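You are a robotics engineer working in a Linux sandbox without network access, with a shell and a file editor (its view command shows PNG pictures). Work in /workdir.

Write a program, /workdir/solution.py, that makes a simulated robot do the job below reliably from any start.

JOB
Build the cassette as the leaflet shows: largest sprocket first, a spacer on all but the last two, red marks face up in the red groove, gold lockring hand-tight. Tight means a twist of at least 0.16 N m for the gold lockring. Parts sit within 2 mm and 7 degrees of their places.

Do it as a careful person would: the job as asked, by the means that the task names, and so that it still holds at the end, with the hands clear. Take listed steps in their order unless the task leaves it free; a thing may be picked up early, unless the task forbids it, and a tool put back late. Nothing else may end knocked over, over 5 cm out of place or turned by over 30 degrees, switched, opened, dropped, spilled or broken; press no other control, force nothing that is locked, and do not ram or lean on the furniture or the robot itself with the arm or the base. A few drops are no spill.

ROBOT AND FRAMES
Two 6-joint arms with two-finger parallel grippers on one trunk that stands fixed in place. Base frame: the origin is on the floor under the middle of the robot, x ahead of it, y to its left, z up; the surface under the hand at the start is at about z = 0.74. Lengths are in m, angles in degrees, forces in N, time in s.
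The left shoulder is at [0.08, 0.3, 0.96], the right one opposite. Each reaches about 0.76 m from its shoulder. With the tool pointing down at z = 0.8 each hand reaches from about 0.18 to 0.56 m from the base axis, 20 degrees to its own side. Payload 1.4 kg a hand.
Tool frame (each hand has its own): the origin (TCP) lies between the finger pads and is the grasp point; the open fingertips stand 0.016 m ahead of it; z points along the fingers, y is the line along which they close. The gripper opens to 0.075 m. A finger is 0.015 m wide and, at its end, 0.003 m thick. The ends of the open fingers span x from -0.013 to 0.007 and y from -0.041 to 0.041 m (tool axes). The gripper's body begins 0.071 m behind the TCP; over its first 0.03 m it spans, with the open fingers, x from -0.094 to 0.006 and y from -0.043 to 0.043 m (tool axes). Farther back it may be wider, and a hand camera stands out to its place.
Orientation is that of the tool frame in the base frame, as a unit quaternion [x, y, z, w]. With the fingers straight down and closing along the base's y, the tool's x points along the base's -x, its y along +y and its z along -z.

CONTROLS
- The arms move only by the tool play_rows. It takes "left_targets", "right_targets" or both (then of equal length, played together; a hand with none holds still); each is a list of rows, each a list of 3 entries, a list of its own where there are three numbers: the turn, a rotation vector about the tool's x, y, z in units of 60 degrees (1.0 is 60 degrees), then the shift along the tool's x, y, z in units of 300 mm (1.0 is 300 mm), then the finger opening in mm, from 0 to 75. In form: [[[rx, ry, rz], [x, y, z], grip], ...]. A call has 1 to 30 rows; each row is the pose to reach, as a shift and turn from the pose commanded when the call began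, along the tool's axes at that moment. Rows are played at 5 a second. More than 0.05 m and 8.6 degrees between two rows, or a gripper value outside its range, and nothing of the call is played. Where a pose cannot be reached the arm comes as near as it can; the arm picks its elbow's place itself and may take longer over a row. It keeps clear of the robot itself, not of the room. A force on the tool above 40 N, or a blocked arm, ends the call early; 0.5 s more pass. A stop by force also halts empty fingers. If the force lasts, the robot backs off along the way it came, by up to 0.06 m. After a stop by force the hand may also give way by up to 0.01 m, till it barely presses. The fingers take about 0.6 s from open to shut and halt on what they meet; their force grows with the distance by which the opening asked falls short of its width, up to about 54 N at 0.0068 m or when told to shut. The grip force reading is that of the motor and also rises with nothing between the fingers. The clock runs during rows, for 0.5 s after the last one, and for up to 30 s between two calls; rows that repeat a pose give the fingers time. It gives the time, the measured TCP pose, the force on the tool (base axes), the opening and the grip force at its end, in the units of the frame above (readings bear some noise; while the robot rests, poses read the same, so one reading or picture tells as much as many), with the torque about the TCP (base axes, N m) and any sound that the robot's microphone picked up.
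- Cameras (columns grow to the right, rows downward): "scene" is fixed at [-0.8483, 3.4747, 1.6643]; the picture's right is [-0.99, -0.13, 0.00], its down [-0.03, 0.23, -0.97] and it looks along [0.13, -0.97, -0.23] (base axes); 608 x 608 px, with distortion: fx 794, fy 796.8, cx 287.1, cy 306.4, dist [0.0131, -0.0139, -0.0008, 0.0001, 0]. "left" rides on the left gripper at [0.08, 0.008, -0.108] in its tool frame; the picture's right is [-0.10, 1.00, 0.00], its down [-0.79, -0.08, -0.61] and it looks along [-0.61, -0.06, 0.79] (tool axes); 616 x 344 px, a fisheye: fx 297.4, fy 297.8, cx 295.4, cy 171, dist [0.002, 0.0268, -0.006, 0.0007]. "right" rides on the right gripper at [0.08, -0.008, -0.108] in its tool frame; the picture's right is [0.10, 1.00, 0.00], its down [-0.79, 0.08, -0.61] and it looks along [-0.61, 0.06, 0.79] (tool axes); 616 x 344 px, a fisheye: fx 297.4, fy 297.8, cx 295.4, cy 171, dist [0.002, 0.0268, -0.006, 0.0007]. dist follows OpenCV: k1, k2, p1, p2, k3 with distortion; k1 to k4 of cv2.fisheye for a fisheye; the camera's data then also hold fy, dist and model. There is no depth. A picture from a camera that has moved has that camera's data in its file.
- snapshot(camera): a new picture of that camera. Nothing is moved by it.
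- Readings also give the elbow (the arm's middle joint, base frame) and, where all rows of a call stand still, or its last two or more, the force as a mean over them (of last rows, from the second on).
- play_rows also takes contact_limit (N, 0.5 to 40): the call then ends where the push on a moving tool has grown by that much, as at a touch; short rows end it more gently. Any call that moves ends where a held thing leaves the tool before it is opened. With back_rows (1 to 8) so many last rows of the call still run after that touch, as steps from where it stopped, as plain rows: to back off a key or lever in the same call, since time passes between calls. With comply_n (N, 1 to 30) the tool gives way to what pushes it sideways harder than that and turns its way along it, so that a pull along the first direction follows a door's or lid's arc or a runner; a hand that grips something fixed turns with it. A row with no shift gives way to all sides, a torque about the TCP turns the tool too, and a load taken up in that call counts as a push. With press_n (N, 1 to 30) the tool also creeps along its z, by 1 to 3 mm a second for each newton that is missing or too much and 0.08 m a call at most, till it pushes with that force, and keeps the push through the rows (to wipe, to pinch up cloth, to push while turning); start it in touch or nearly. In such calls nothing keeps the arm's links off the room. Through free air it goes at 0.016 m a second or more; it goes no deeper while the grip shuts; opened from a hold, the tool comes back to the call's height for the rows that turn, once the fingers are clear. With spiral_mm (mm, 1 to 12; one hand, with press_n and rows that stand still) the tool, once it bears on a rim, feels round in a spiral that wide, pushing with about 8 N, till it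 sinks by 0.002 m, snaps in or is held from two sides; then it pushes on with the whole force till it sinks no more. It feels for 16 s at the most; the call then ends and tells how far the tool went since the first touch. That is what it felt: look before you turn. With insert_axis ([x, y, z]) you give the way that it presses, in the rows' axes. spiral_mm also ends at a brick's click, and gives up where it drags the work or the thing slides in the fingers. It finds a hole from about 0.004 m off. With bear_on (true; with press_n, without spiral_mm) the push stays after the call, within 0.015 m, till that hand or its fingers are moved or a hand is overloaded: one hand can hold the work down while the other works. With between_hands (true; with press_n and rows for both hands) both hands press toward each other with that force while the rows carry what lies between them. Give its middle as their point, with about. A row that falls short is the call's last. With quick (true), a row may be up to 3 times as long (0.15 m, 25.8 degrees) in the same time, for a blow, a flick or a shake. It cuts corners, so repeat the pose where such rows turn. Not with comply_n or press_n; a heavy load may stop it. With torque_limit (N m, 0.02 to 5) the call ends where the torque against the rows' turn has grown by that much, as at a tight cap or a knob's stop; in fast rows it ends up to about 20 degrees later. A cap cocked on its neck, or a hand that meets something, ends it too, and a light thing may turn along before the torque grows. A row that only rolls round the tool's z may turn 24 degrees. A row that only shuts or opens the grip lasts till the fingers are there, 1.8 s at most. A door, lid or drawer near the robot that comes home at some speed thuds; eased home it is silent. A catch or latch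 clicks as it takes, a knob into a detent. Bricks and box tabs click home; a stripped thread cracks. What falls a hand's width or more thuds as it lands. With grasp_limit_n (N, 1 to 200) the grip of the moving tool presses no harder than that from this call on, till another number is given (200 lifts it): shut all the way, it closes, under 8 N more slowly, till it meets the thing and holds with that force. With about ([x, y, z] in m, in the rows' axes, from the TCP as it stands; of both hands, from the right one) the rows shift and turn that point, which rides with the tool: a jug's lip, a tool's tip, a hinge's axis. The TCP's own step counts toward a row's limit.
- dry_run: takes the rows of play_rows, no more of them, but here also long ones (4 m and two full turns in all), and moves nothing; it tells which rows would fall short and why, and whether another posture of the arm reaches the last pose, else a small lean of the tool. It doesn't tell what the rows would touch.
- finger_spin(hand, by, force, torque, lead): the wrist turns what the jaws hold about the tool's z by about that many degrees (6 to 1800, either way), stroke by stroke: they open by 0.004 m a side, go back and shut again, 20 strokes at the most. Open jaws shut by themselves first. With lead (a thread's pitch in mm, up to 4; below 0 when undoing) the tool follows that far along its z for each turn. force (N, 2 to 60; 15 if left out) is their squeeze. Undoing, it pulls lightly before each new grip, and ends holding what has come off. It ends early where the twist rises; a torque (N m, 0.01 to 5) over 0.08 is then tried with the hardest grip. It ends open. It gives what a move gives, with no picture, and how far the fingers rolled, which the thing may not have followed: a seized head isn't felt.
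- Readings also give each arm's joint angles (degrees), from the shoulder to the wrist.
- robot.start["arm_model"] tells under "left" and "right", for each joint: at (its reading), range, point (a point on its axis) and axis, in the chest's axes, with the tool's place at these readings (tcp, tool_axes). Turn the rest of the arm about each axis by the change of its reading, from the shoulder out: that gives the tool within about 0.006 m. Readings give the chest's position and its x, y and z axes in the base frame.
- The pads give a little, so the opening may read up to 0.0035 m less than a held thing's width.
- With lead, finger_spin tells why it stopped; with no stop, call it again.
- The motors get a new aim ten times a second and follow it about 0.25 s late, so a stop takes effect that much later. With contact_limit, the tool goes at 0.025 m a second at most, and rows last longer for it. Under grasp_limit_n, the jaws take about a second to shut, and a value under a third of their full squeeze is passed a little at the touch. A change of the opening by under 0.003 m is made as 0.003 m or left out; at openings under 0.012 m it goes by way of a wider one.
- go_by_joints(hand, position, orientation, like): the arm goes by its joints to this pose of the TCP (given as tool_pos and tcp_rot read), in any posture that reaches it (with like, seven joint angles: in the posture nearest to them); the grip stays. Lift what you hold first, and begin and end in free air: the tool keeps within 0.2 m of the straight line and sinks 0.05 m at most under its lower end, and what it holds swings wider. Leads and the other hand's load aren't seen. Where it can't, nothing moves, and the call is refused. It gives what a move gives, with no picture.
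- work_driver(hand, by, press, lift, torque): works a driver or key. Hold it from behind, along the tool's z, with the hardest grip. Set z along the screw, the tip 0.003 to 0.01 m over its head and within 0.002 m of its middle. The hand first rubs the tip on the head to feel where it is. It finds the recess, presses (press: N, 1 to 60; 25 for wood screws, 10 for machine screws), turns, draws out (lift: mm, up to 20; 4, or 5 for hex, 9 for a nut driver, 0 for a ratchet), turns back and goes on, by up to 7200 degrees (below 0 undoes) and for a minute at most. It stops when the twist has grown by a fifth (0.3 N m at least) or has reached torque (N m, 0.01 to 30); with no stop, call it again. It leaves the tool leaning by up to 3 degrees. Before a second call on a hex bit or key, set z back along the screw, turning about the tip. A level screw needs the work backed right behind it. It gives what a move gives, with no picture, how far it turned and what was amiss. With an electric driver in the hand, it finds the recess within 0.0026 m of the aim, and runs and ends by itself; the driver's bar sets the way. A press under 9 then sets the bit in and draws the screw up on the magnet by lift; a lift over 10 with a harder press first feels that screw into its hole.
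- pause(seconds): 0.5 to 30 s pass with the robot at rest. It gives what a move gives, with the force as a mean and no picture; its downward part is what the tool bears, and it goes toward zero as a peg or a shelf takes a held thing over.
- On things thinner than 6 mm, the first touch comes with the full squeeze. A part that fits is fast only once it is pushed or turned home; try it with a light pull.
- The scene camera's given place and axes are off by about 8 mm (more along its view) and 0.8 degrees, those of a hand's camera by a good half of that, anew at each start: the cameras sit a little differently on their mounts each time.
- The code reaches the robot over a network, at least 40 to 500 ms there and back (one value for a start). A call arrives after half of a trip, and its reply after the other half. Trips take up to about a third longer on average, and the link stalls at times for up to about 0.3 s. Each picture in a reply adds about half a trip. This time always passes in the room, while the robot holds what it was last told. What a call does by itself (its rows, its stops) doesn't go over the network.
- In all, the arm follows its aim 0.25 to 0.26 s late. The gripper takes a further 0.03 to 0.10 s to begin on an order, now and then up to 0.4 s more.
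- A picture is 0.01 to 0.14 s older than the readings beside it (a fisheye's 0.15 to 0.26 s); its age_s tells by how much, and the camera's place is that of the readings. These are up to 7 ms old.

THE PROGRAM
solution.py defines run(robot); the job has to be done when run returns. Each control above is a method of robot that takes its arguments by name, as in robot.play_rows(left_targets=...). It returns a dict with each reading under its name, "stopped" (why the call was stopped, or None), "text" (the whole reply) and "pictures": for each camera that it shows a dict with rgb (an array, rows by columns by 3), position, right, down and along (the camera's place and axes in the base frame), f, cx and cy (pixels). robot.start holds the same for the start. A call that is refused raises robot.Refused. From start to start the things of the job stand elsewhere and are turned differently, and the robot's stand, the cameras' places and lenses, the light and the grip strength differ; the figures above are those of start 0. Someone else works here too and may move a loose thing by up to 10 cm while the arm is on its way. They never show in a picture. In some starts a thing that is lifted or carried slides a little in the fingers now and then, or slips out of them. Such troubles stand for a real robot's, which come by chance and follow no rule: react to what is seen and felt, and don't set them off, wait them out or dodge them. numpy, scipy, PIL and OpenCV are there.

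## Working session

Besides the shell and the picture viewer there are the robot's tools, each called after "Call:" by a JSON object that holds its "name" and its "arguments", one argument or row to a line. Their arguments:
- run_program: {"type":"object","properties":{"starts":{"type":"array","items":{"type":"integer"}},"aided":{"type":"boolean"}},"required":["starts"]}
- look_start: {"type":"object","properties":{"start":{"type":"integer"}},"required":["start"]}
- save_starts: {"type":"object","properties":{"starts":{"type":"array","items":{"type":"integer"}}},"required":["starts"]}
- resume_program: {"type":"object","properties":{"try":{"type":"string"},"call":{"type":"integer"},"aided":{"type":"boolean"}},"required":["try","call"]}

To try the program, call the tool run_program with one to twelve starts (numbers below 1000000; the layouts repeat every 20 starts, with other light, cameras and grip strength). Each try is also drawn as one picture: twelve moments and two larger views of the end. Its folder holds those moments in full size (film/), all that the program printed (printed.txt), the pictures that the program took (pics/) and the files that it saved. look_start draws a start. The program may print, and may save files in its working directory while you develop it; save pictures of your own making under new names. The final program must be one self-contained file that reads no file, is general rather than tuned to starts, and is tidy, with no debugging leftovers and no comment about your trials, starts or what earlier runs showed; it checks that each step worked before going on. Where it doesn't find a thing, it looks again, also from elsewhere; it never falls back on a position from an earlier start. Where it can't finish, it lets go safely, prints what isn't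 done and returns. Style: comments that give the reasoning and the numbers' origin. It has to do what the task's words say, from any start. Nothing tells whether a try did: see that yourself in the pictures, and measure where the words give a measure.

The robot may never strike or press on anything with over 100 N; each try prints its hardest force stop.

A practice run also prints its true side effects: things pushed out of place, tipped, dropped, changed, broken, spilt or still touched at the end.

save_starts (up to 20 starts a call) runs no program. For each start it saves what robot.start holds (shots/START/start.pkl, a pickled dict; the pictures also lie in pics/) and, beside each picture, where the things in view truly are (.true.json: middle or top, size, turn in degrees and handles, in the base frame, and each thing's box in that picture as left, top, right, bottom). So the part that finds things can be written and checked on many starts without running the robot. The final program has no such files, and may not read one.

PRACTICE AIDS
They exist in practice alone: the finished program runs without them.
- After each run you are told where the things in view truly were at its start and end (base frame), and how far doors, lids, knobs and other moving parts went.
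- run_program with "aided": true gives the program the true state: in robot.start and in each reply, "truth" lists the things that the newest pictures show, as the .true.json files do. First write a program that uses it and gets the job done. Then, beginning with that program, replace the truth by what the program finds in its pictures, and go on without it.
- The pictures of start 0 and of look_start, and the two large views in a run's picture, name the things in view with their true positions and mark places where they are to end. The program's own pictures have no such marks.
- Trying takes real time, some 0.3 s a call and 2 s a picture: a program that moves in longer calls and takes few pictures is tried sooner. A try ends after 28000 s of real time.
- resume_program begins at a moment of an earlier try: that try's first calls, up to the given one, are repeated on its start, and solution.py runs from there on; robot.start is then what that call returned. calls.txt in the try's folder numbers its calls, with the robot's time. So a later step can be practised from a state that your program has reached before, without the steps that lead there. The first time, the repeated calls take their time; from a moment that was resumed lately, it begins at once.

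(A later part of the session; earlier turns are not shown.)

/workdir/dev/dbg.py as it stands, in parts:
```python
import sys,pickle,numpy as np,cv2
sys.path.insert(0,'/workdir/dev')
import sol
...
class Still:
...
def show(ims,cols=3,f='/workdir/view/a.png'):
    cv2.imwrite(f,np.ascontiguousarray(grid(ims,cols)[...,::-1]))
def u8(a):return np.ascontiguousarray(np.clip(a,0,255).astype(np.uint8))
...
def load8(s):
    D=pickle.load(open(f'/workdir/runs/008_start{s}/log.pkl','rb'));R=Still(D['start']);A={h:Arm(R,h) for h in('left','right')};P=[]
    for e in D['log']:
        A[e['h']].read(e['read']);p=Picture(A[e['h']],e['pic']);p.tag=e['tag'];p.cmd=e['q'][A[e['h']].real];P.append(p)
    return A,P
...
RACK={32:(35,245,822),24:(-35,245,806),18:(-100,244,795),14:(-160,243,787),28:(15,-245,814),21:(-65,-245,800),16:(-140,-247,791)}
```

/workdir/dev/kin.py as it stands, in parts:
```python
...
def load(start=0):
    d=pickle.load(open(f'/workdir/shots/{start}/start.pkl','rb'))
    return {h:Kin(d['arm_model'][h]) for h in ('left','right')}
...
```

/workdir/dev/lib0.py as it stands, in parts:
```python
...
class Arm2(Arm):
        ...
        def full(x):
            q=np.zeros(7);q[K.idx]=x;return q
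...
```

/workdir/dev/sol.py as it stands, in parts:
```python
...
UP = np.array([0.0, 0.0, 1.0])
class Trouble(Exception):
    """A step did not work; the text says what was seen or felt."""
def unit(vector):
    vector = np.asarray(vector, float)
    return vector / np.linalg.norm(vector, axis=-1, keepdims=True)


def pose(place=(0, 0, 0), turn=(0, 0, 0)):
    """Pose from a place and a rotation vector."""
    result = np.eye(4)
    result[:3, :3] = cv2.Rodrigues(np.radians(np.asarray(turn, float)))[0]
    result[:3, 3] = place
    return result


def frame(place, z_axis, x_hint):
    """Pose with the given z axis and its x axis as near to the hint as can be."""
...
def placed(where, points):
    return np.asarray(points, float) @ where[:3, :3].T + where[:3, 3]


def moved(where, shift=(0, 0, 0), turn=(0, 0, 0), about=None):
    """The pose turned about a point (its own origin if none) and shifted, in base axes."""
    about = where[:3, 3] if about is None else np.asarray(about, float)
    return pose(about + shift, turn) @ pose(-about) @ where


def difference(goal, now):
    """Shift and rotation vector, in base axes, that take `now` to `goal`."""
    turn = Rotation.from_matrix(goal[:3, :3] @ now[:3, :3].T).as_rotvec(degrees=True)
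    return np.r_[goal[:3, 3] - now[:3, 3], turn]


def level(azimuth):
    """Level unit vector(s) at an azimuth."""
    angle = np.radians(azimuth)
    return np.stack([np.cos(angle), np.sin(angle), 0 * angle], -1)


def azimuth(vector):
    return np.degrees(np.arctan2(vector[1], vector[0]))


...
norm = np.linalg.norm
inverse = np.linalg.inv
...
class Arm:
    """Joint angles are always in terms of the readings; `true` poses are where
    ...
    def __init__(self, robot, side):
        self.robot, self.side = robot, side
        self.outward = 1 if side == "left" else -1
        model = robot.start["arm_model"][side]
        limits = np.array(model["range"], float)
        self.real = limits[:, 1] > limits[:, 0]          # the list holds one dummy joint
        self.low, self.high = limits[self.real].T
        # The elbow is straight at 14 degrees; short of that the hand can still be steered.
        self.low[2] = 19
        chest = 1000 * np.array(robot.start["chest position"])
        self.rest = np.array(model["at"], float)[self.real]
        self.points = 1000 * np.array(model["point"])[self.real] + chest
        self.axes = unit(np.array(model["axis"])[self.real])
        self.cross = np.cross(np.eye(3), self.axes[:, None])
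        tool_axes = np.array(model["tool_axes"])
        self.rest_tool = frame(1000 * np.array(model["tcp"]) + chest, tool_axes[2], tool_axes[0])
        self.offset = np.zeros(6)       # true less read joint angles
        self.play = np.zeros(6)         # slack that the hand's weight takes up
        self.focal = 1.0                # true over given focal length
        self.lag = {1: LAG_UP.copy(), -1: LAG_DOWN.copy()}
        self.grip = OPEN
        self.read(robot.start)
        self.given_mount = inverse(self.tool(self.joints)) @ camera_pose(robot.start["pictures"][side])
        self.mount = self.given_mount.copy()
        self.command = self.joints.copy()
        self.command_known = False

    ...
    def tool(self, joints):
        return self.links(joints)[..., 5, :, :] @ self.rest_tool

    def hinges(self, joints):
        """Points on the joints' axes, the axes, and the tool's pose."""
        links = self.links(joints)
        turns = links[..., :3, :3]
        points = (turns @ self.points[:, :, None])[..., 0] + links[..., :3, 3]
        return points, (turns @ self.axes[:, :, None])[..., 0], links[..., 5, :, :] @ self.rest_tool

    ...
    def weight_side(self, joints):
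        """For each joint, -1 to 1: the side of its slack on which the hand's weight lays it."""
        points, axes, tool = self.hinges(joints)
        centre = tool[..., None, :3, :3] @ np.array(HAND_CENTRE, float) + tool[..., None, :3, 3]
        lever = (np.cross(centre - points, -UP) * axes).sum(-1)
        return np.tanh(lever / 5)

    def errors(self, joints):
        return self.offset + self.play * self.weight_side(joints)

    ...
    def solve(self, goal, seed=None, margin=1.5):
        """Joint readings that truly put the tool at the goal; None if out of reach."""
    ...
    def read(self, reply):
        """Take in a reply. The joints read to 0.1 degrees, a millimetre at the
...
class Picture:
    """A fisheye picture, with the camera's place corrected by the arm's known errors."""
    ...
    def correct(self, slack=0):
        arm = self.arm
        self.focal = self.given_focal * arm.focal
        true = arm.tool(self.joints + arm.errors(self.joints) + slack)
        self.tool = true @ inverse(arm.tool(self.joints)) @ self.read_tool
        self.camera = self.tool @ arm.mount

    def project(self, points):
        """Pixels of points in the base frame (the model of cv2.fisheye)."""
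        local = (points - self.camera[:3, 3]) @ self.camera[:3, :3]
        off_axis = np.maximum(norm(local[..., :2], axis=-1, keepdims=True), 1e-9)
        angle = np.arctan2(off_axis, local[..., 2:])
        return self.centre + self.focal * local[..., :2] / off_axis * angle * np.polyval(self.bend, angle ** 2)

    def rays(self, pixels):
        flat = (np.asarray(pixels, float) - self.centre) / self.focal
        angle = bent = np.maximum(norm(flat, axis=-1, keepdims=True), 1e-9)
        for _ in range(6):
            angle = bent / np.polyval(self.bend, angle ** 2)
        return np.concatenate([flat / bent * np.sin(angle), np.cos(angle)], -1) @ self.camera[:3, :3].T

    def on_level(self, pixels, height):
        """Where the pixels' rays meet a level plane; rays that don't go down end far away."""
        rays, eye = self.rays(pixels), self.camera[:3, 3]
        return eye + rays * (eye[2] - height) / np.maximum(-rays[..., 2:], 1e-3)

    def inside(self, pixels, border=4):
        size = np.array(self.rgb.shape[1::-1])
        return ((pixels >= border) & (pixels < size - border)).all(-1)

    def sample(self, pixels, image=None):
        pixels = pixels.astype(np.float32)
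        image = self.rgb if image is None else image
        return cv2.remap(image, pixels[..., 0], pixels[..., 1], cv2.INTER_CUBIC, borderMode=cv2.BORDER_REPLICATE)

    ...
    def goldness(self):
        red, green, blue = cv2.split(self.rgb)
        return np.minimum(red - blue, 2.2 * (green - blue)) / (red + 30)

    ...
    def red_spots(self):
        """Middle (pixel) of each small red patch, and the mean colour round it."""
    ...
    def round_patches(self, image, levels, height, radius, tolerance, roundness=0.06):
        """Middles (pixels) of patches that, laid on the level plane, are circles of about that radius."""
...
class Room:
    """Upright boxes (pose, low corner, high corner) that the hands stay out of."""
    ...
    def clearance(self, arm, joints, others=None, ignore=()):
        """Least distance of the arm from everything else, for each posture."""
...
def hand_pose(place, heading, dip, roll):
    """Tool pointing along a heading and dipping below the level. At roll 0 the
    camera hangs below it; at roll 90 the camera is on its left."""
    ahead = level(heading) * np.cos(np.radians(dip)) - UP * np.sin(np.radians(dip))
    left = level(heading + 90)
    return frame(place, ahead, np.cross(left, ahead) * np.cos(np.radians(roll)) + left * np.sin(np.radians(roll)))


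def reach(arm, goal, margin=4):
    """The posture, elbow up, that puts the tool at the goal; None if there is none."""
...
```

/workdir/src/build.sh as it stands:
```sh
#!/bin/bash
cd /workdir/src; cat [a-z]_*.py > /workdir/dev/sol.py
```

View /workdir/view/a.png

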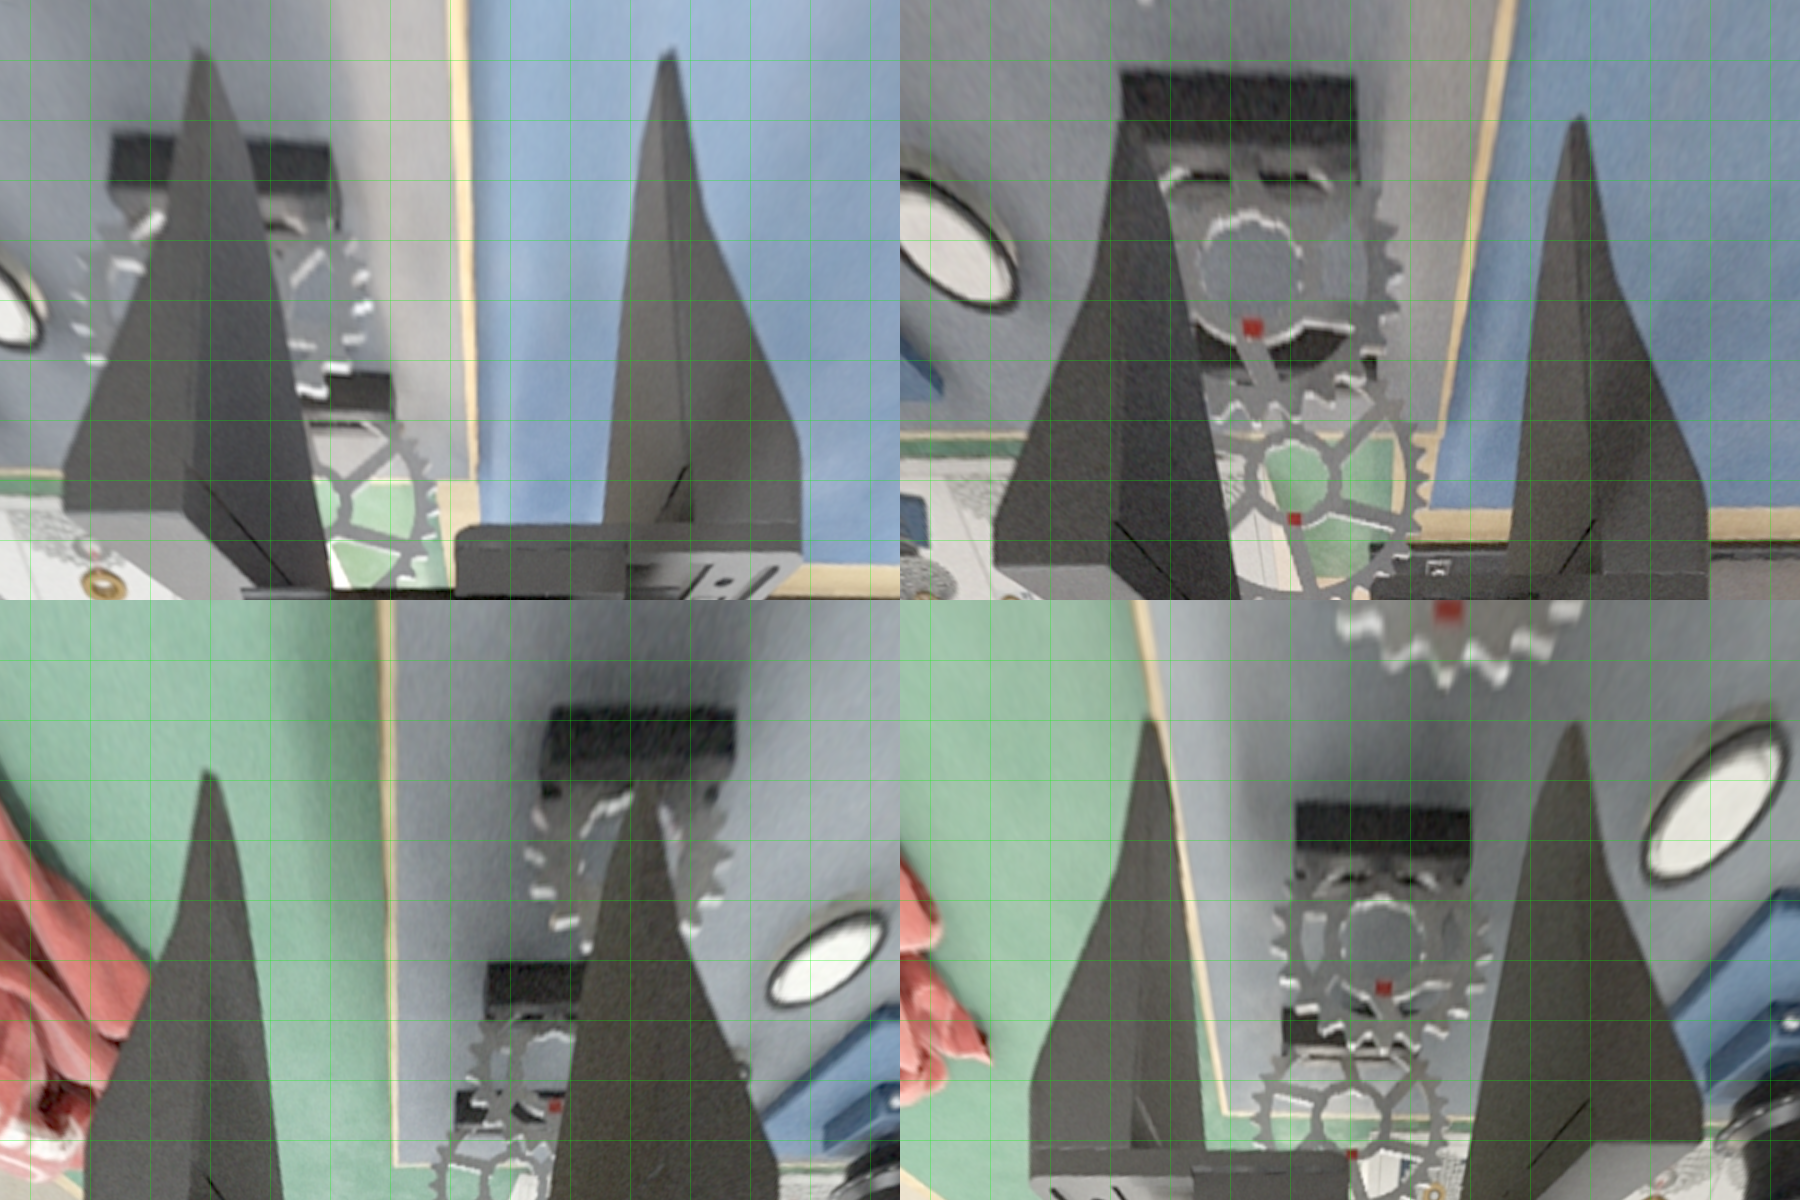

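```bash
cd /workdir/src; cat > d_fit.py <<'E'


# ---------------------------------------------------------------------------
# Fitting a known outline to a picture
# ---------------------------------------------------------------------------
# An outline is an array of rows: point (3), tangent (3), direction out of the
# material (3), and shade: 1 where the material is the lighter side of the edge,
# -1 where it is the darker one, 0 where that depends on the light.

def edge(points, tangents, outward, shade):
    points = np.asarray(points, float)
    return np.c_[points, unit(tangents) + 0 * points, unit(outward) + 0 * points, np.full(len(points), shade)]


def stroke(start, end, count, outward, shade=0):
    shares = (np.arange(count) + 0.5)[:, None] / count
    return edge(start + shares * np.subtract(end, start), np.subtract(end, start), outward, shade)


def circle(radius, height, count, shade=0, hole=False, middle=(0, 0, 0)):
    angles = np.arange(count) * 360 / count
    spokes = level(angles)
    return edge(middle + radius * spokes + height * UP, level(angles + 90), -spokes if hole else spokes, shade)


def outline_in(picture, outline, where):
    """Pixels of the outline, and the edges' normals in the picture."""
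    points = placed(where, outline[:, :3])
    pixels = picture.project(points)
    along = unit(picture.project(points + 0.1 * outline[:, 3:6] @ where[:3, :3].T) - pixels + 1e-9)
    out = picture.project(points + 0.1 * outline[:, 6:9] @ where[:3, :3].T) - pixels
    normals = along[:, ::-1] * (1, -1)
    return pixels, normals * np.where((normals * out).sum(1) < 0, -1, 1)[:, None]


def edge_strengths(picture, pixels, normals, shades, span):
    """Offsets along the normals, and how sharply the colour changes at each."""
    offsets = np.arange(-span - 0.75, span + 0.76, 0.25)
    lines = pixels[:, None] + offsets[:, None] * normals[:, None]
    sideways = 0.8 * normals[:, None, ::-1] * (1, -1)
    colours = sum(picture.sample(lines + k * sideways) for k in (-1, 0, 1)) / 3
    change = colours[:, 6:] - colours[:, :-6]
    strength = norm(change, axis=2)
    return offsets[3:-3], np.where(shades[:, None] * change.sum(2) <= 0, strength, 0)


def slid(picture, outline, where, span):
    """The pose shifted across the line of sight, by up to `span` pixels, to where most edges agree."""
    pixels, normals = outline_in(picture, outline, where)
    seen = picture.inside(pixels)
    offsets, strength = edge_strengths(picture, pixels[seen], normals[seen], outline[seen, 9], 1.5 * span + 1)
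    # One strong edge must not outvote many faint ones.
    votes = cv2.GaussianBlur(strength ** 2 / (strength ** 2 + 25 ** 2), (9, 1), 2.5)
    votes -= cv2.blur(votes, (25, 1))
    steps = np.arange(-span, span + 0.1, 0.5)
    shifts = np.stack(np.meshgrid(steps, steps), -1).reshape(-1, 2)
    columns = np.round((shifts @ normals[seen].T - offsets[0]) * 4).astype(int)
    scores = votes[np.arange(seen.sum()), columns].mean(1) * (1 - 0.15 * (norm(shifts, axis=1) / span) ** 2)
    return onto_pixel(picture, where, outline[seen, :3].mean(0), shift=shifts[scores.argmax()]), scores.max()


def onto_pixel(picture, where, point, pixel=None, shift=0):
    """The pose shifted across the line of sight so that one of its points shows at that pixel."""
    point, eye = placed(where, point), picture.camera[:3, 3]
    pixel = picture.project(point) + shift if pixel is None else pixel
    return moved(where, eye + picture.rays(pixel) * norm(point - eye) - point)


def fit(picture, outline, guess, spread, spans=(3, 2, 1.5, 1.5), start=None):
    """Pose at which the outline lies on the picture's edges, and the share of it that does.

    `spread` tells how far the guess may be off: mm along and degrees about its own axes."""
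    spread = np.asarray(spread, float)
    change = np.zeros(6) if start is None else difference(inverse(guess) @ start, np.eye(4))
    support = 0.0
    for span in spans:
        pixels, normals = outline_in(picture, outline, guess @ pose(change[:3], change[3:]))
        seen = picture.inside(pixels)
        if seen.sum() < 8:
            return guess, 0.0
        points, pixels, normals = outline[seen, :3], pixels[seen], normals[seen]
        offsets, strength = edge_strengths(picture, pixels, normals, outline[seen, 9], span + 0.25)
        before, here, after = strength[:, :-2], strength[:, 1:-1], strength[:, 2:]
        peaks = np.where((here >= before) & (here > after), here, 0)
        pick = np.arange(len(points)), (np.sqrt(peaks) * np.exp(-(offsets[1:-1] / span) ** 2)).argmax(1)
        bend = np.minimum(before[pick] - 2 * here[pick] + after[pick], -1e-6)
        found = offsets[1:-1][pick[1]] + 0.25 * np.clip(0.5 * (before[pick] - after[pick]) / bend, -1, 1)
        # Steps of under 10 grey levels are the picture's grain.
        trust = np.clip((peaks[pick] - 10) / 25, 0, 1)

        def misses(values):
            moved_pixels = picture.project(placed(guess @ pose(values[:3], values[3:]), points))
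            return ((moved_pixels - pixels) * normals).sum(1) - found

        for _ in range(3):
            miss = misses(change)
            slopes = np.stack([misses(change + 0.01 * step) - miss for step in np.eye(6)], 1) / 0.01
            weights = trust / (1 + (miss / (0.4 * span)) ** 2) ** 2 / 0.5 ** 2      # an edge is good to half a pixel
            system = slopes.T @ (weights[:, None] * slopes) + np.diag(spread ** -2)
            change = change - np.linalg.solve(system, slopes.T @ (weights * miss) + change / spread ** 2)
        support = np.mean((trust > 0) & (abs(misses(change)) < 0.7))
    return guess @ pose(change[:3], change[3:]), support
E
./build.sh
cat >> /workdir/dev/dbg.py <<'E'
def over(p,outl,where,scale=3,col=(0,255,0),im=None):
    if im is None:im=cv2.resize(u8(255*(p.rgb/255)**.7),None,fx=scale,fy=scale,interpolation=cv2.INTER_CUBIC)
    for q in p.project(placed(where,outl[:,:3])):
        x,y=np.round((q+.5)*scale-.5).astype(int)
        if 0<=x<im.shape[1]-1 and 0<=y<im.shape[0]-1:im[y:y+2,x:x+2]=col
    return im
def crop(p,im,point,half,scale=3):
    u=np.round(p.project(np.array(point,float))*scale).astype(int);h=half*scale
    im=cv2.copyMakeBorder(im,h,h,h,h,cv2.BORDER_CONSTANT);u=np.clip(u,0,[616*scale,344*scale])
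    return im[u[1]:u[1]+2*h,u[0]:u[0]+2*h]
E
cat > /tmp/r.py <<'E'
import sys;sys.path.insert(0,'/workdir/dev')
from dbg import *
P=[]
for s in range(20):
    st=pickle.load(open(f'/workdir/shots/{s}/start.pkl','rb'))
    for h in('left','right'):
        a=Arm(Still(st),h);P.append(Picture(a,st['pictures'][h]))
print(np.mean([p.arm.given_mount for p in P[::2]],0),np.std([p.arm.given_mount[:3,3] for p in P[::2]],0),np.mean([p.arm.given_mount for p in P[1::2]],0))
def model(v):
    # outer ridge on x=7: (y,z); inner-face hypotenuse on y=37.5: (x,z)
    O=[(7,v[0],v[9]),(7,v[1],-2),(7,v[2],v[3]),(7,v[4],-48)];I=[(v[5],37.5,v[9]),(v[6],37.5,4),(v[7],37.5,-10),(v[8],37.5,-28)]
    L=[]
    for s in(1,-1):
        m=np.array([1,s,1])
        for A,B,n in zip(O,O[1:],(8,5,16)):L.append(stroke(m*A,m*B,n,(0,s,0),-1))
        for A,B,n in zip(I,I[1:],(6,8,10)):L.append(stroke(m*A,m*B,n,(-1,0,0),-1))
        L.append(stroke(m*(v[5],38,v[9]),m*(v[5],39.5,v[9]),3,(0,0,1),-1))
    return np.vstack(L)
v=np.array([40,42.5,45,-12,60,4,-3,-12,-24,16.])
for it in range(6):
    M=model(v);out=[]
    for p in P:
        if it==0 or it==3:p.T=slid(p,M,p.tool,16)[0]
        p.T,p.s=fit(p,M,p.tool,[3,3,3,1,1,1],(4,3,2,1.5),start=p.T)
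    # refit the shape
    obs=[]
    for p in P:
        px,n=outline_in(p,M,p.T);off,S=edge_strengths(p,px,n,M[:,9],3 if it<3 else 1.5);k=S.argmax(1);obs.append((px+off[k][:,None]*n,n,S.max(1)>25))
    def f(x):
        MM=model(x[:10]);G=pose(x[10:13],x[13:16])
        return np.r_[np.concatenate([(((p.project(placed(p.T,MM[:,:3]))-t)*n).sum(1))[ok] for p,(t,n,ok) in zip(P,obs)]),x[10:]]
    v=least_squares(f,np.r_[v,np.zeros(6)],loss='cauchy',f_scale=.5).x[:10]
    D=np.array([difference(inverse(p.tool)@p.T,np.eye(4)) for p in P])
    print(v,np.mean([p.s for p in P]),np.median(D[::2],0),np.median(D[1::2],0),D.std(0))
print(np.c_[D,[p.s for p in P]][:14])
show([over(p,model(v),p.T,2)[220:600,200:1020] for p in P[:8]],2)
E
timeout 550 python /tmp/r.py
```

```text
[[  -0.1    -0.79   -0.61   79.68]
 [   1.     -0.08   -0.06    7.71]
 [   0.     -0.61    0.79 -107.42]
 [   0.      0.      0.      1.  ]] [0.56 0.56 0.13] [[   0.1    -0.79   -0.61   79.88]
 [   1.      0.08    0.06   -7.92]
 [  -0.     -0.61    0.79 -108.83]
 [   0.      0.      0.      1.  ]]
[ 40.45  42.96  45.28 -13.19  60.09   7.67  -2.38 -13.04 -23.67  10.34] 0.4475446428571429 [ 0.7   0.34  1.22  0.17  0.41 -0.24] [-0.9   0.6   1.24  0.22  0.6  -0.21] [2.84 2.64 2.89 0.41 0.8  0.37]
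[ 40.89  43.08  45.74 -15.11  60.24   8.79  -2.6  -13.64 -23.77   8.56] 0.5462053571428571 [ 0.61  0.46  1.61  0.16  0.89 -0.04] [-1.65  0.51  4.56  0.24  1.26 -0.11] [3.35 2.79 4.13 0.35 0.88 0.46]
[ 41.35  43.18  46.18 -16.64  60.35   8.43  -2.95 -14.12 -24.34   6.71] 0.6473214285714286 [0.63 0.32 4.46 0.26 1.75 0.05] [-1.85  0.27  6.89  0.29  1.74 -0.06] [3.65 2.93 5.02 0.44 0.69 0.69]
[ 41.5   43.19  46.26 -16.8   60.33   8.55  -3.24 -14.3  -24.47   6.33] 0.6325892857142857 [ 1.39 -0.07  3.61 -0.03  1.67 -0.07] [ 1.91 -0.27  1.54  0.3   1.32  0.29] [2.63 2.71 3.33 0.48 0.59 0.73]
[ 41.53  43.21  46.32 -16.96  60.32   8.5   -3.34 -14.43 -24.71   6.33] 0.6542410714285715 [ 0.98 -0.03  3.49 -0.08  1.54 -0.16] [ 1.45 -0.39  2.23  0.34  1.5   0.45] [2.75 2.76 3.43 0.55 0.57 0.76]
[ 41.56  43.24  46.38 -17.11  60.3    8.49  -3.4  -14.49 -24.94   6.31] 0.6774553571428571 [ 0.73 -0.13  3.41 -0.06  1.64 -0.1 ] [ 1.2  -0.44  2.41  0.33  1.46  0.32] [2.92 2.78 3.59 0.55 0.61 0.76]
[[ 1.58 -0.11  7.4   0.29  1.83  0.62  0.89]
 [-6.94 -3.35  2.66  0.37  1.81  0.79  0.88]
 [-1.93  3.57  2.83 -0.57  1.85 -0.13  0.92]
 [ 1.6   0.66  2.46  0.    0.76  0.54  0.46]
 [ 3.49 -1.98  5.26  0.18  2.07 -0.32  0.82]
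 [-0.79 -1.95  3.09 -0.7   0.35  0.43  0.48]
 [ 2.65 -0.23 11.15 -0.07  1.41 -0.14  0.85]
 [-5.35  6.81  0.79 -0.03  1.68  1.52  0.5 ]
 [ 1.4   6.3   0.23 -0.91  0.74 -0.84  0.52]
 [ 2.29  0.98  5.27  0.56  1.44  0.07  0.72]
 [-4.47  0.1   8.78  0.25  2.11  0.2   0.9 ]
 [ 4.54 -0.65 -2.01  0.42  1.84 -0.82  0.84]
 [ 4.05  0.49 -0.05  0.43  1.88  0.17  0.85]
 [ 0.7   0.51  5.13  0.11  1.84  0.06  0.53]]
```

View /workdir/view/a.png

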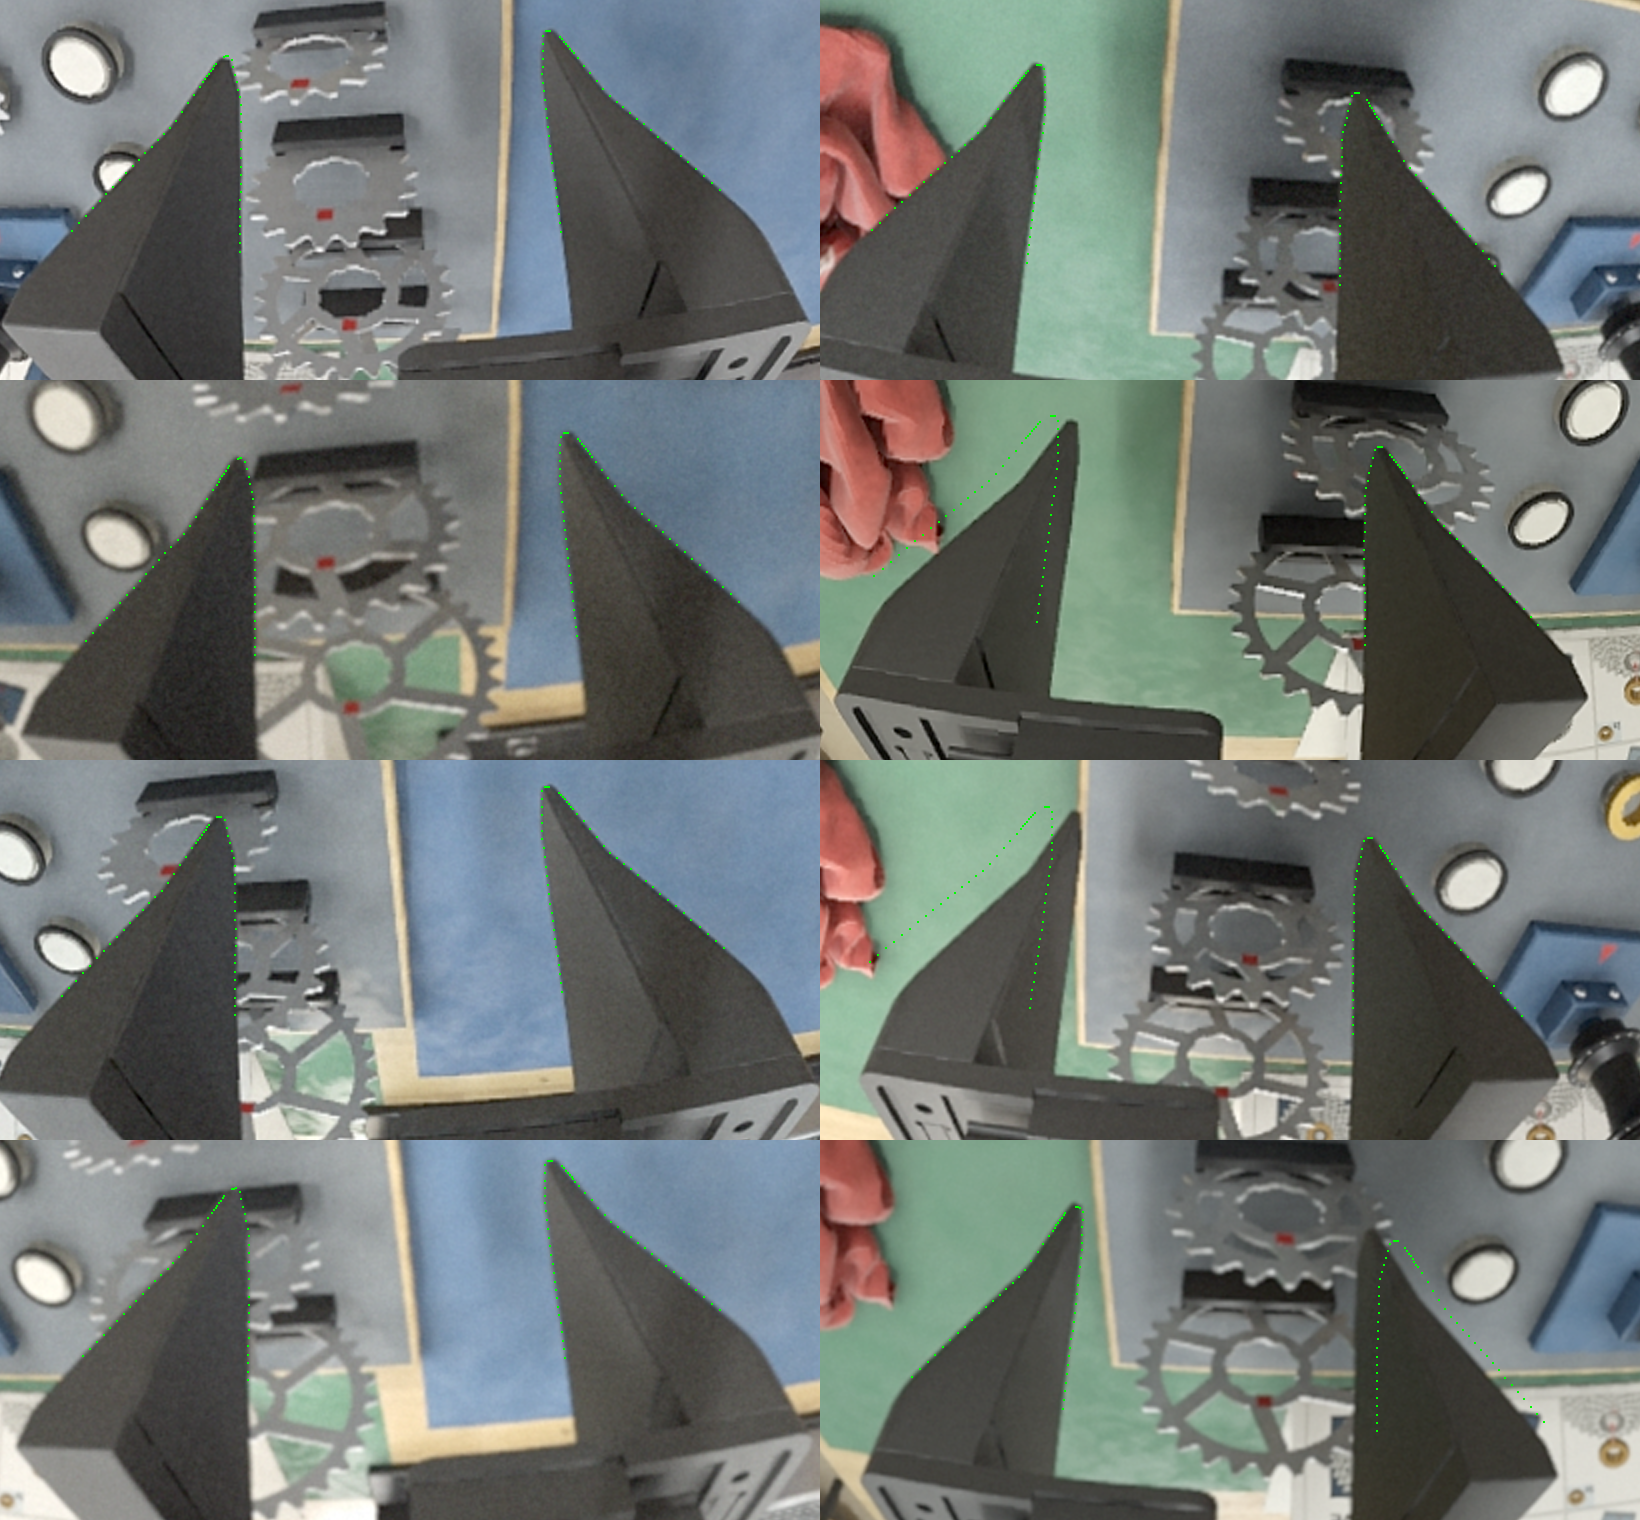

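```bash
cd /workdir/src; python - <<'E'
s=open('/tmp/r.py').read()
E
cat > /workdir/dev/design.py <<'E'
import sys;sys.path.insert(0,'/workdir/dev')
from dbg import *
st=pickle.load(open('/workdir/shots/13/start.pkl','rb'));R=Still(st);A={h:Arm(R,h) for h in('left','right')}
rng=np.random.default_rng(0);a=A['left'];A['right'].joints=np.array([-10,-20,120,60,90,0.]);a.grip=a.opening=0
room=Room(A);room.boxes['low']=(pose(),(0,-900,0),(1500,900,840));room.boxes['kit']=(pose(),(430,-400,0),(1500,400,920));room.boxes['leaf']=(pose((615,0,745),(0,29,0)),(0,-230,-50),(300,230,310))
hubs=[np.r_[x,y,0.] for x in(501,601) for y in(-25,25)]
LM=np.array([[x,y,765.5] for x in(-155,-80,-5) for y in(-122,122)]+[[-145,42,767],[-145,-42,768],[-40,0,768],[0,0,919]]+[[x,abs(y),z+20] for x,y,z in RACK.values()])
NR=np.array([[0,0,1]]*10+[[-1,0,0]]*7,float)
def pix(C,P):
    l=(P-C[...,None,:3,3])@C[...,:3,:3];r=norm(l[...,:2],axis=-1,keepdims=True);return l[...,:2]/r*np.arctan2(r,l[...,2:])*297
def vis(C,P):
    uv=pix(C,P);d=C[...,None,:3,3]-P;u,v=abs(uv[...,0]),uv[...,1]
    return (u<270)&(v>-145)&(v<105)&((v<-55)|(u>20+.6*(v+55)))&((unit(d)*NR).sum(-1)>.5)&(norm(d,axis=-1)<430)
cand=[]
for _ in range(400000):
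    c=(rng.integers(25,62)*10,rng.integers(-4,32)*10,rng.integers(88,115)*10),rng.integers(-9,5)*10,rng.integers(0,10)*10,rng.integers(-5,6)*30
    T=hand_pose(*c);C=T@a.mount
    v=vis(C,LM+[551,0,0])
    if v[:10].sum()<6:continue
    V=np.array([vis(C,LM+h) for h in hubs])
    if V[:,:10].sum(1).min()<4 or V[:,7:9].sum()<6:continue
    q=reach(a,T,7)
    if q is None or room.clearance(a,q)<35:continue
    cand.append((c,q,V))
print(len(cand))
def J(q,f):
    def g(x):
        T=a.tool(q+x[:6]+x[6:12]*a.weight_side(q)+x[19:25]);return f(pose(x[12:15],(0,0,x[15]))@T,x)
    z=np.zeros(25);g0=g(z);return np.array([(g(z+1e-3*e)-g0)/1e-3 for e in np.eye(25)]).T
info=[]
for c,q,V in cand:
    I=[]
    for k in (0,3):
        j=J(q,lambda T,x:pix(T@pose(turn=np.r_[x[16:19]])@a.mount,(LM+hubs[k])[V[k]]).ravel())
        S=j[:,19:]@j[:,19:].T*.12**2+np.eye(len(j))*.4**2;I.append(j[:,:19].T@np.linalg.solve(S,j[:,:19]))
    info.append(I)
info=np.array(info)
h=np.r_[551,0,0.];W=[hand_pose(h+[-50,0,925],0,0,90),hand_pose(h+[0,0,925],-30,45,0),hand_pose(h+[-155,122,770],-20,45,0),hand_pose(h+[-5,122,770],-20,45,0),hand_pose(h+[-160,245,820],0,90,-90),hand_pose(h+[-35,245,850],0,90,-90)]
W=[reach(a,T,1) for T in W]+[np.array([18,47,52,38,73,108.])]
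JW=np.vstack([J(q,lambda T,x:difference(T,a.tool(q))*[1,1,1,3,3,3])[:,:19] for q in W])
P0=np.diag(1/np.r_[[4]*6,[.05,.05,.05,.3,.3,.3],[50]*3,5,[.4]*3]**2);Vs=np.array([c[2] for c in cand])
def cost(sel):
    M=P0+info[sel].sum(0);v=np.mean([np.trace(JW@np.linalg.solve(m,JW.T)) for m in M])/len(W)
    n=Vs[sel].sum(0);return v+.1*np.maximum(0,3-n[:,:10]).mean(0).sum()+.25*np.maximum(0,4-n[:,10:]).mean(0).sum()+len(sel)-len(set(sel)),v,n
sel=[]
for k in range(8):sel.append(min(range(len(cand)),key=lambda i:cost(sel+[i])[0]))
for it in range(2):
    for k in range(8):sel[k]=min(range(len(cand)),key=lambda i:cost(sel[:k]+sel[k+1:]+[i])[0])
print(cost(sel))
for k in range(4):sel.append(min(range(len(cand)),key=lambda i:cost(sel+[i])[0]))
print(cost(sel)[:2])
for i in sorted(sel[:8],key=lambda i:cand[i][1][5])+sel[8:]:print([np.array(v).tolist() for v in cand[i][0]],cand[i][1].round(),cand[i][2].sum(0))
E
timeout 570 python /workdir/dev/design.py
```

```text
2276
(np.float64(3.4621103011650884), np.float64(2.374610301165089), array([[2, 3, 4, 6, 2, 6, 4, 5, 8, 3, 4, 5, 4, 2, 4, 4, 2],
       [4, 3, 7, 6, 5, 5, 4, 5, 8, 3, 4, 4, 3, 0, 4, 4, 1],
       [4, 6, 2, 5, 2, 3, 8, 8, 4, 2, 3, 4, 4, 4, 4, 4, 4],
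       [7, 5, 4, 5, 3, 3, 7, 8, 6, 2, 3, 4, 4, 4, 3, 4, 4]]))
(np.float64(2.0170030255885454), np.float64(1.8295030255885456))
[[430, 20, 970], 40, 30, -150] [  58.   45.   72.   77.  149. -104.] [2 0 4 1 4 3 2 2 4 2 0 0 0 0 0 0 0]
[[600, -40, 980], -30, 50, 90] [ 37.  58.  31.  51.  95. -84.] [2 0 4 0 4 0 1 4 4 4 0 0 0 0 0 0 0]
[[380, 180, 940], 10, 40, 60] [ 40.  -4. 131.  15. 126. -23.] [1 4 1 4 0 4 4 4 3 0 3 2 1 0 3 1 0]
[[320, 120, 930], -70, 50, -60] [ 17.  -3. 127.  29.  59.  15.] [3 4 1 4 0 2 4 4 2 0 2 4 3 3 3 4 3]
[[370, 160, 910], 20, 60, 30] [ 33.   9. 113.  39. 114.  19.] [1 2 1 4 0 2 4 3 3 0 4 4 4 2 4 4 2]
[[370, 120, 910], -30, 70, -30] [ 26.  11. 109.  40.  89.  27.] [4 2 3 3 1 1 2 3 3 0 4 4 4 2 4 4 2]
[[330, 150, 900], 30, 70, 30] [ 34.  10. 111.  49. 108.  33.] [3 3 2 2 1 1 4 4 3 0 1 3 3 3 1 3 4]
[[610, -30, 1010], -40, 50, -120] [ 25.  57.  29.  55.  80. 108.] [1 2 1 4 2 4 2 2 4 4 0 0 0 0 0 0 0]
[[320, 170, 910], 20, 70, 0] [ 29.   0. 120.  46. 105.  47.] [1 4 1 4 1 2 4 4 3 0 0 0 1 3 0 1 3]
[[350, 90, 900], -50, 60, -30] [ 30.   6. 120.  26.  80.  12.] [3 2 1 4 0 2 3 4 2 0 4 3 3 1 4 3 2]
[[610, -30, 980], -60, 40, 60] [ 29.  49.  49.  36.  66. -81.] [3 0 4 0 4 0 0 3 3 4 0 0 0 0 0 0 0]
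[[320, 180, 920], 20, 70, 0] [ 27.  -2. 119.  48. 105.  45.] [1 3 1 4 0 2 4 4 2 0 0 0 1 3 0 1 2]
```

```bash
cd /workdir/src
cat > g_survey.py <<'E'


# ---------------------------------------------------------------------------
# The survey: where things are, and how the arms' readings err
# ---------------------------------------------------------------------------

def clusters(sightings, radius, least):
    """Groups of sightings (picture, pixel, place) that agree on a place, largest first."""
    groups, left = [], list(sightings)
    while left:
        places = np.array([place for _, _, place in left])
        near = norm(places[:, None] - places, axis=2) < radius
        middle = np.median(places[near[near.sum(1).argmax()]], axis=0)
        gaps = norm(places - middle, axis=1)
        # One sighting to a picture: the nearest.
        group = {left[i][0]: left[i][1] for i in np.argsort(-gaps) if gaps[i] < radius}
        if len(group) < least:
            break
        groups.append(Landmark(middle, group))
        left = [entry for entry, gap in zip(left, gaps) if gap >= radius]
    return groups


class Landmark:
    def __init__(self, place, pixels, blur=0.5):
        self.place, self.pixels, self.blur = np.array(place, float), pixels, blur


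def on_plane(pictures, find, height):
    return [(picture, pixel, picture.on_level(pixel, height)) for picture in pictures for pixel in find(picture)]


def adjust(arms, pictures, landmarks, rises=()):
    """Bundle adjustment of the arms' errors and the landmarks' places.

    `rises` lists (landmark, landmark, height of the second above the first)."""
    # For each arm: the joints' offsets (the tool is given as off by 2 to 6 degrees),
    # their slack, the camera's tilt on its mount, and its focal length. For each
    # picture: what friction leaves of the slack, joint by joint.
    arm_spread = np.r_[2, [5] * 3, 3, 3, [0.02] * 3, [0.3] * 3, [0.5] * 3, 0.004]
    spread = np.r_[arm_spread, arm_spread, np.tile(SLACK, len(pictures)), [40] * 3 * len(landmarks)]
    values = np.zeros(len(spread))
    first_landmark = 32 + 6 * len(pictures)
    starts = np.array([landmark.place for landmark in landmarks])
    for tolerance in (40, 20, 10, 5, 3, 2, 2, 2):
        system, slope = np.diag(spread ** -2.0), values / spread ** 2
        places = starts + values[first_landmark:].reshape(-1, 3)
        for number, arm in enumerate(arms.values()):
            own = values[16 * number:16 * number + 16]
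            arm.offset, arm.play, arm.focal = own[:6].copy(), own[6:12].copy(), 1 + own[15]
            arm.mount = pose((0, 0, TIP_Z), own[12:15]) @ pose((0, 0, -TIP_Z)) @ arm.finger_mount
        for number, picture in enumerate(pictures):
            arm, slack = picture.arm, 32 + 6 * number + np.arange(6)
            picture.correct(values[slack])
            seen = [k for k, landmark in enumerate(landmarks) if picture in landmark.pixels]
            pivots, axes, tool = arm.hinges(picture.joints + arm.errors(picture.joints))
            pivots, axes = np.vstack([pivots, [placed(tool, (0, 0, TIP_Z))] * 3]), np.vstack([axes, tool[:3, :3].T])
            sides = arm.weight_side(picture.joints)
            for k in seen:
                pixel = picture.project(places[k])
                by_place = (picture.project(places[k] + 0.1 * np.eye(3)) - pixel).T / 0.1
                by_turn = -by_place @ np.radians(np.cross(axes, places[k] - pivots)).T
                rows = np.c_[by_turn[:, :6], by_turn[:, :6] * sides, by_turn[:, 6:], pixel - picture.centre,
                             by_turn[:, :6], by_place] / landmarks[k].blur
                miss = (pixel - landmarks[k].pixels[picture]) / landmarks[k].blur
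                weight = 1 / (1 + (norm(miss) / tolerance) ** 2)
                used = np.r_[16 * list(arms).index(arm.side) + np.arange(16), slack, first_landmark + 3 * k + np.arange(3)]
                system[np.ix_(used, used)] += weight * rows.T @ rows
                slope[used] += weight * rows.T @ miss
        for lower, upper, rise in rises:
            pair = np.array([landmarks.index(lower), landmarks.index(upper)])
            used, row = first_landmark + 3 * pair + 2, np.array([-1, 1]) / 0.3
            system[np.ix_(used, used)] += np.outer(row, row)
            slope[used] += row * (row @ places[pair, 2] - rise / 0.3)
        values -= np.linalg.solve(system, slope)
    for landmark, place in zip(landmarks, places):
        landmark.place = place
    return values[32:first_landmark].reshape(-1, 6)


def crossing_rays(pictures, spots, allowed):
    """Landmarks at which the rays to the spots of at least three pictures meet."""
    owners = [picture for picture in pictures for _ in spots[picture]]
    pixels = [pixel for picture in pictures for pixel in spots[picture]]
    if len(pixels) < 3:
        return []
    eyes = np.array([picture.camera[:3, 3] for picture in owners])
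    rays = np.array([picture.rays(pixel) for picture, pixel in zip(owners, pixels)])
    a, b = np.triu_indices(len(rays), 1)
    across = np.cross(rays[a], rays[b])
    size = np.maximum((across ** 2).sum(1), 1e-9)
    depth = (np.cross(eyes[b] - eyes[a], rays[b]) * across).sum(1) / size
    places = eyes[a] + depth[:, None] * rays[a]
    good = (size > 0.03) & (depth > 50) & (abs(((eyes[b] - eyes[a]) * across).sum(1)) < 1.5 * np.sqrt(size))
    places = places[good & allowed(places)]
    gaps = norm(np.cross(places[:, None] - eyes, rays), axis=2)
    found = []
    while len(places):
        best = np.clip(1 - (gaps / 2.0) ** 2, 0, 1).sum(1).argmax()
        agree = np.flatnonzero(gaps[best] < 2.0)
        if len({owners[i] for i in agree}) < 3:
            break
        found.append(Landmark(places[best], {owners[i]: pixels[i] for i in agree}))
        gaps[:, agree] = 99
        gaps[norm(places - places[best], axis=1) < 15] = 99
    return found


class Kit:
    """What the pictures show of the work. `hub` has its origin on the axis at the
    top of the freehub body, z up, and x pointing away from the red groove."""

    def __init__(self, arms, pictures):
        red = {picture: picture.red_spots() for picture in pictures}

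        def triangles(picture):
            return [pixel for pixel, around in red[picture] if around[2] > 1.3 * around[0] + 5]

        def gold(height, tolerance):
            return on_plane(pictures, lambda picture: picture.round_patches(
                picture.goldness(), (0.4, 0.5, 0.6), height, LOCKRING_RADIUS + 0.5, tolerance, 0.08), height)

        def white(height, radius):
            return on_plane(pictures, lambda picture: picture.round_patches(
                picture.rgb.min(2), range(60, 230, 20), height, radius, 0.17), height)

        def largest(name, sightings, radius):
            groups = clusters(sightings, radius, 3)
            if not groups:
                raise Trouble(f"the {name} wasn't seen")
            return groups[0]

        # The gold ring and the stand's red triangle are one of a kind, so they can be
        # told from picture to picture while the cameras are still centimetres off.
        guess = TABLE_Z + 28
        ring = largest("lockring", gold(guess, 0.35), 70)
        triangle = largest("hub stand", on_plane(pictures, triangles, guess), 70)
        ring.blur = 1.5                           # its outline takes in its side
        adjust(arms, pictures, [ring, triangle], [(triangle, ring, 0)])
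        for _ in range(2):
            peg_z = triangle.place[2] - TRIANGLE_ABOVE_PEGS
            pegs = clusters(white(peg_z, PEG_RADIUS), 18, 3)
            caps = [entry for entry in white(peg_z + HUB_ABOVE_PEGS, CAP_RADIUS)
                    if 25 < norm((entry[2] - triangle.place)[:2]) < 55]
            cap = largest("hub", caps, 8)
            for peg in pegs:
                peg.blur = 0.3
            self.slack = adjust(arms, pictures, [ring, triangle, cap] + pegs,
                   [(triangle, cap, HUB_ABOVE_PEGS - TRIANGLE_ABOVE_PEGS)])
        self.hub = frame(cap.place, UP, cap.place - triangle.place)
        self.lockring = ring.place

        def on_board(places):
            """Between board and hub's top, and neither at the hub nor on the leaflet behind it."""
            local = placed(inverse(self.hub), places)
            return ((places[:, 2] > peg_z - 5) & (local[:, 2] < -30) & (local[:, 0] < 100)
                    & (norm(local[:, :2], axis=1) > 70) & (norm(local[:, :2], axis=1) < 400))

        marks = crossing_rays(pictures, {picture: [pixel for pixel, _ in red[picture]] for picture in pictures}, on_board)
        self.marks, self.pegs, self.triangle, self.cap, self.ring = marks, pegs, triangle, cap, ring
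E
cat > a_const.py <<'E'


TABLE_Z = 740
TIP_Z = 16
SLACK = np.array([0.15, 0.08, 0.08, 0.15, 0.15, 0.2])
PEG_RADIUS = 15.0
CAP_RADIUS = 8.0
HUB_ABOVE_PEGS = 153.5
TRIANGLE_ABOVE_PEGS = 2.5
LOCKRING_RADIUS = 19.5
E
sed -i 's/        self.mount = self.given_mount.copy()/        self.mount = self.finger_mount = self.given_mount.copy()/' b_arm.py
./build.sh; cat > /tmp/r.py <<'E'
import sys;sys.path.insert(0,'/workdir/dev')
from dbg import *
import time
for s in (13,5):
    A,P=load8(s);P=[p for p in P if p.tag=='rand'];t=time.time()
    k=Kit(A,P);print(s,time.time()-t)
    for a in A.values():print(a.offset,a.play,a.focal)
    print(k.hub[:3,3],azimuth(k.hub[:3,0]))
    for n,l in [('tri',k.triangle),('cap',k.cap),('ring',k.ring)]+[('peg',l) for l in k.pegs]+[('mark',l) for l in k.marks]:
        print(n,l.place-k.hub[:3,3]*[1,1,0],len(l.pixels),np.median([norm(p.project(l.place)-u) for p,u in l.pixels.items()]).round(2))
    print(k.slack.std(0))
E
timeout 500 python /tmp/r.py
```

```text
13 13.933985471725464
[-2.94  1.88 -0.63  6.55 -1.18 -0.64] [ 0.    0.   -0.    0.47  0.4   0.29] 0.9939300104034363
[ 2.73  0.47  0.08  0.24  2.17 -4.  ] [0.   0.   0.   0.1  0.15 0.11] 0.9919583067490052
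[490.   -16.49 912.4 ] 2.9848159368514278
tri [-47.03  -2.45 762.06] 33 0.2
cap [  0.    0.  912.4] 14 0.41
ring [-145.96  -48.39  762.78] 34 0.37
peg [-87.38 118.72 759.31] 36 0.27
peg [ -77.79 -126.08  760.44] 33 0.17
peg [-162.69  115.6   760.16] 32 0.23
peg [  -2.54 -123.39  759.58] 30 0.21
peg [-12.06 121.72 758.21] 27 0.2
peg [-152.94 -129.04  761.54] 24 0.23
peg [-149.65   35.82  761.  ] 20 0.24
mark [-131.07   36.64  761.81] 33 0.34
mark [-112.64  239.47  809.32] 10 0.83
mark [-47.42 244.1  819.32] 9 0.77
mark [ 23.9  246.98 835.  ] 9 0.42
mark [-173.25  236.67  802.23] 8 1.15
mark [ -58.23 -248.51  816.7 ] 5 0.34
mark [  21.25 -245.75  829.65] 5 0.34
[0.12 0.04 0.04 0.1  0.13 0.1 ]
5 12.734748840332031
[0.62 0.02 0.21 0.13 1.9  2.75] [0.   0.   0.   0.12 0.14 0.19] 0.9908451049330363
[-1.43  1.41 -0.57  1.27 -3.02  0.85] [ 0.    0.   -0.    0.18  0.03  0.17] 1.0230125584314755
[498.74  21.79 917.59] 0.36432916650403985
tri [-47.62  -0.3  766.67] 37 0.26
cap [  0.     0.   917.59] 13 1.37
ring [-148.51  -41.97  766.84] 28 0.37
peg [ -83.63 -122.89  763.31] 33 0.29
peg [  -8.44 -123.26  762.41] 31 0.27
peg [ -7.42 121.48 763.41] 30 0.28
peg [-82.52 121.7  764.57] 30 0.24
peg [-159.12 -122.54  764.61] 26 0.32
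peg [-157.65  122.15  765.79] 25 0.22
peg [-147.96   42.3   765.98] 17 0.27
mark [-129.57   42.17  766.91] 25 0.25
mark [  10.77 -248.    832.12] 10 0.46
mark [-102.34  242.67  815.31] 8 0.48
mark [-162.68  242.    808.71] 7 0.63
mark [-37.3  244.45 825.38] 6 0.33
mark [ -68.98 -247.7   818.88] 5 0.24
mark [ 35.23 244.78 839.8 ] 4 0.23
mark [-145.01 -250.49  811.21] 3 0.55
[0.15 0.04 0.04 0.09 0.09 0.13]
```

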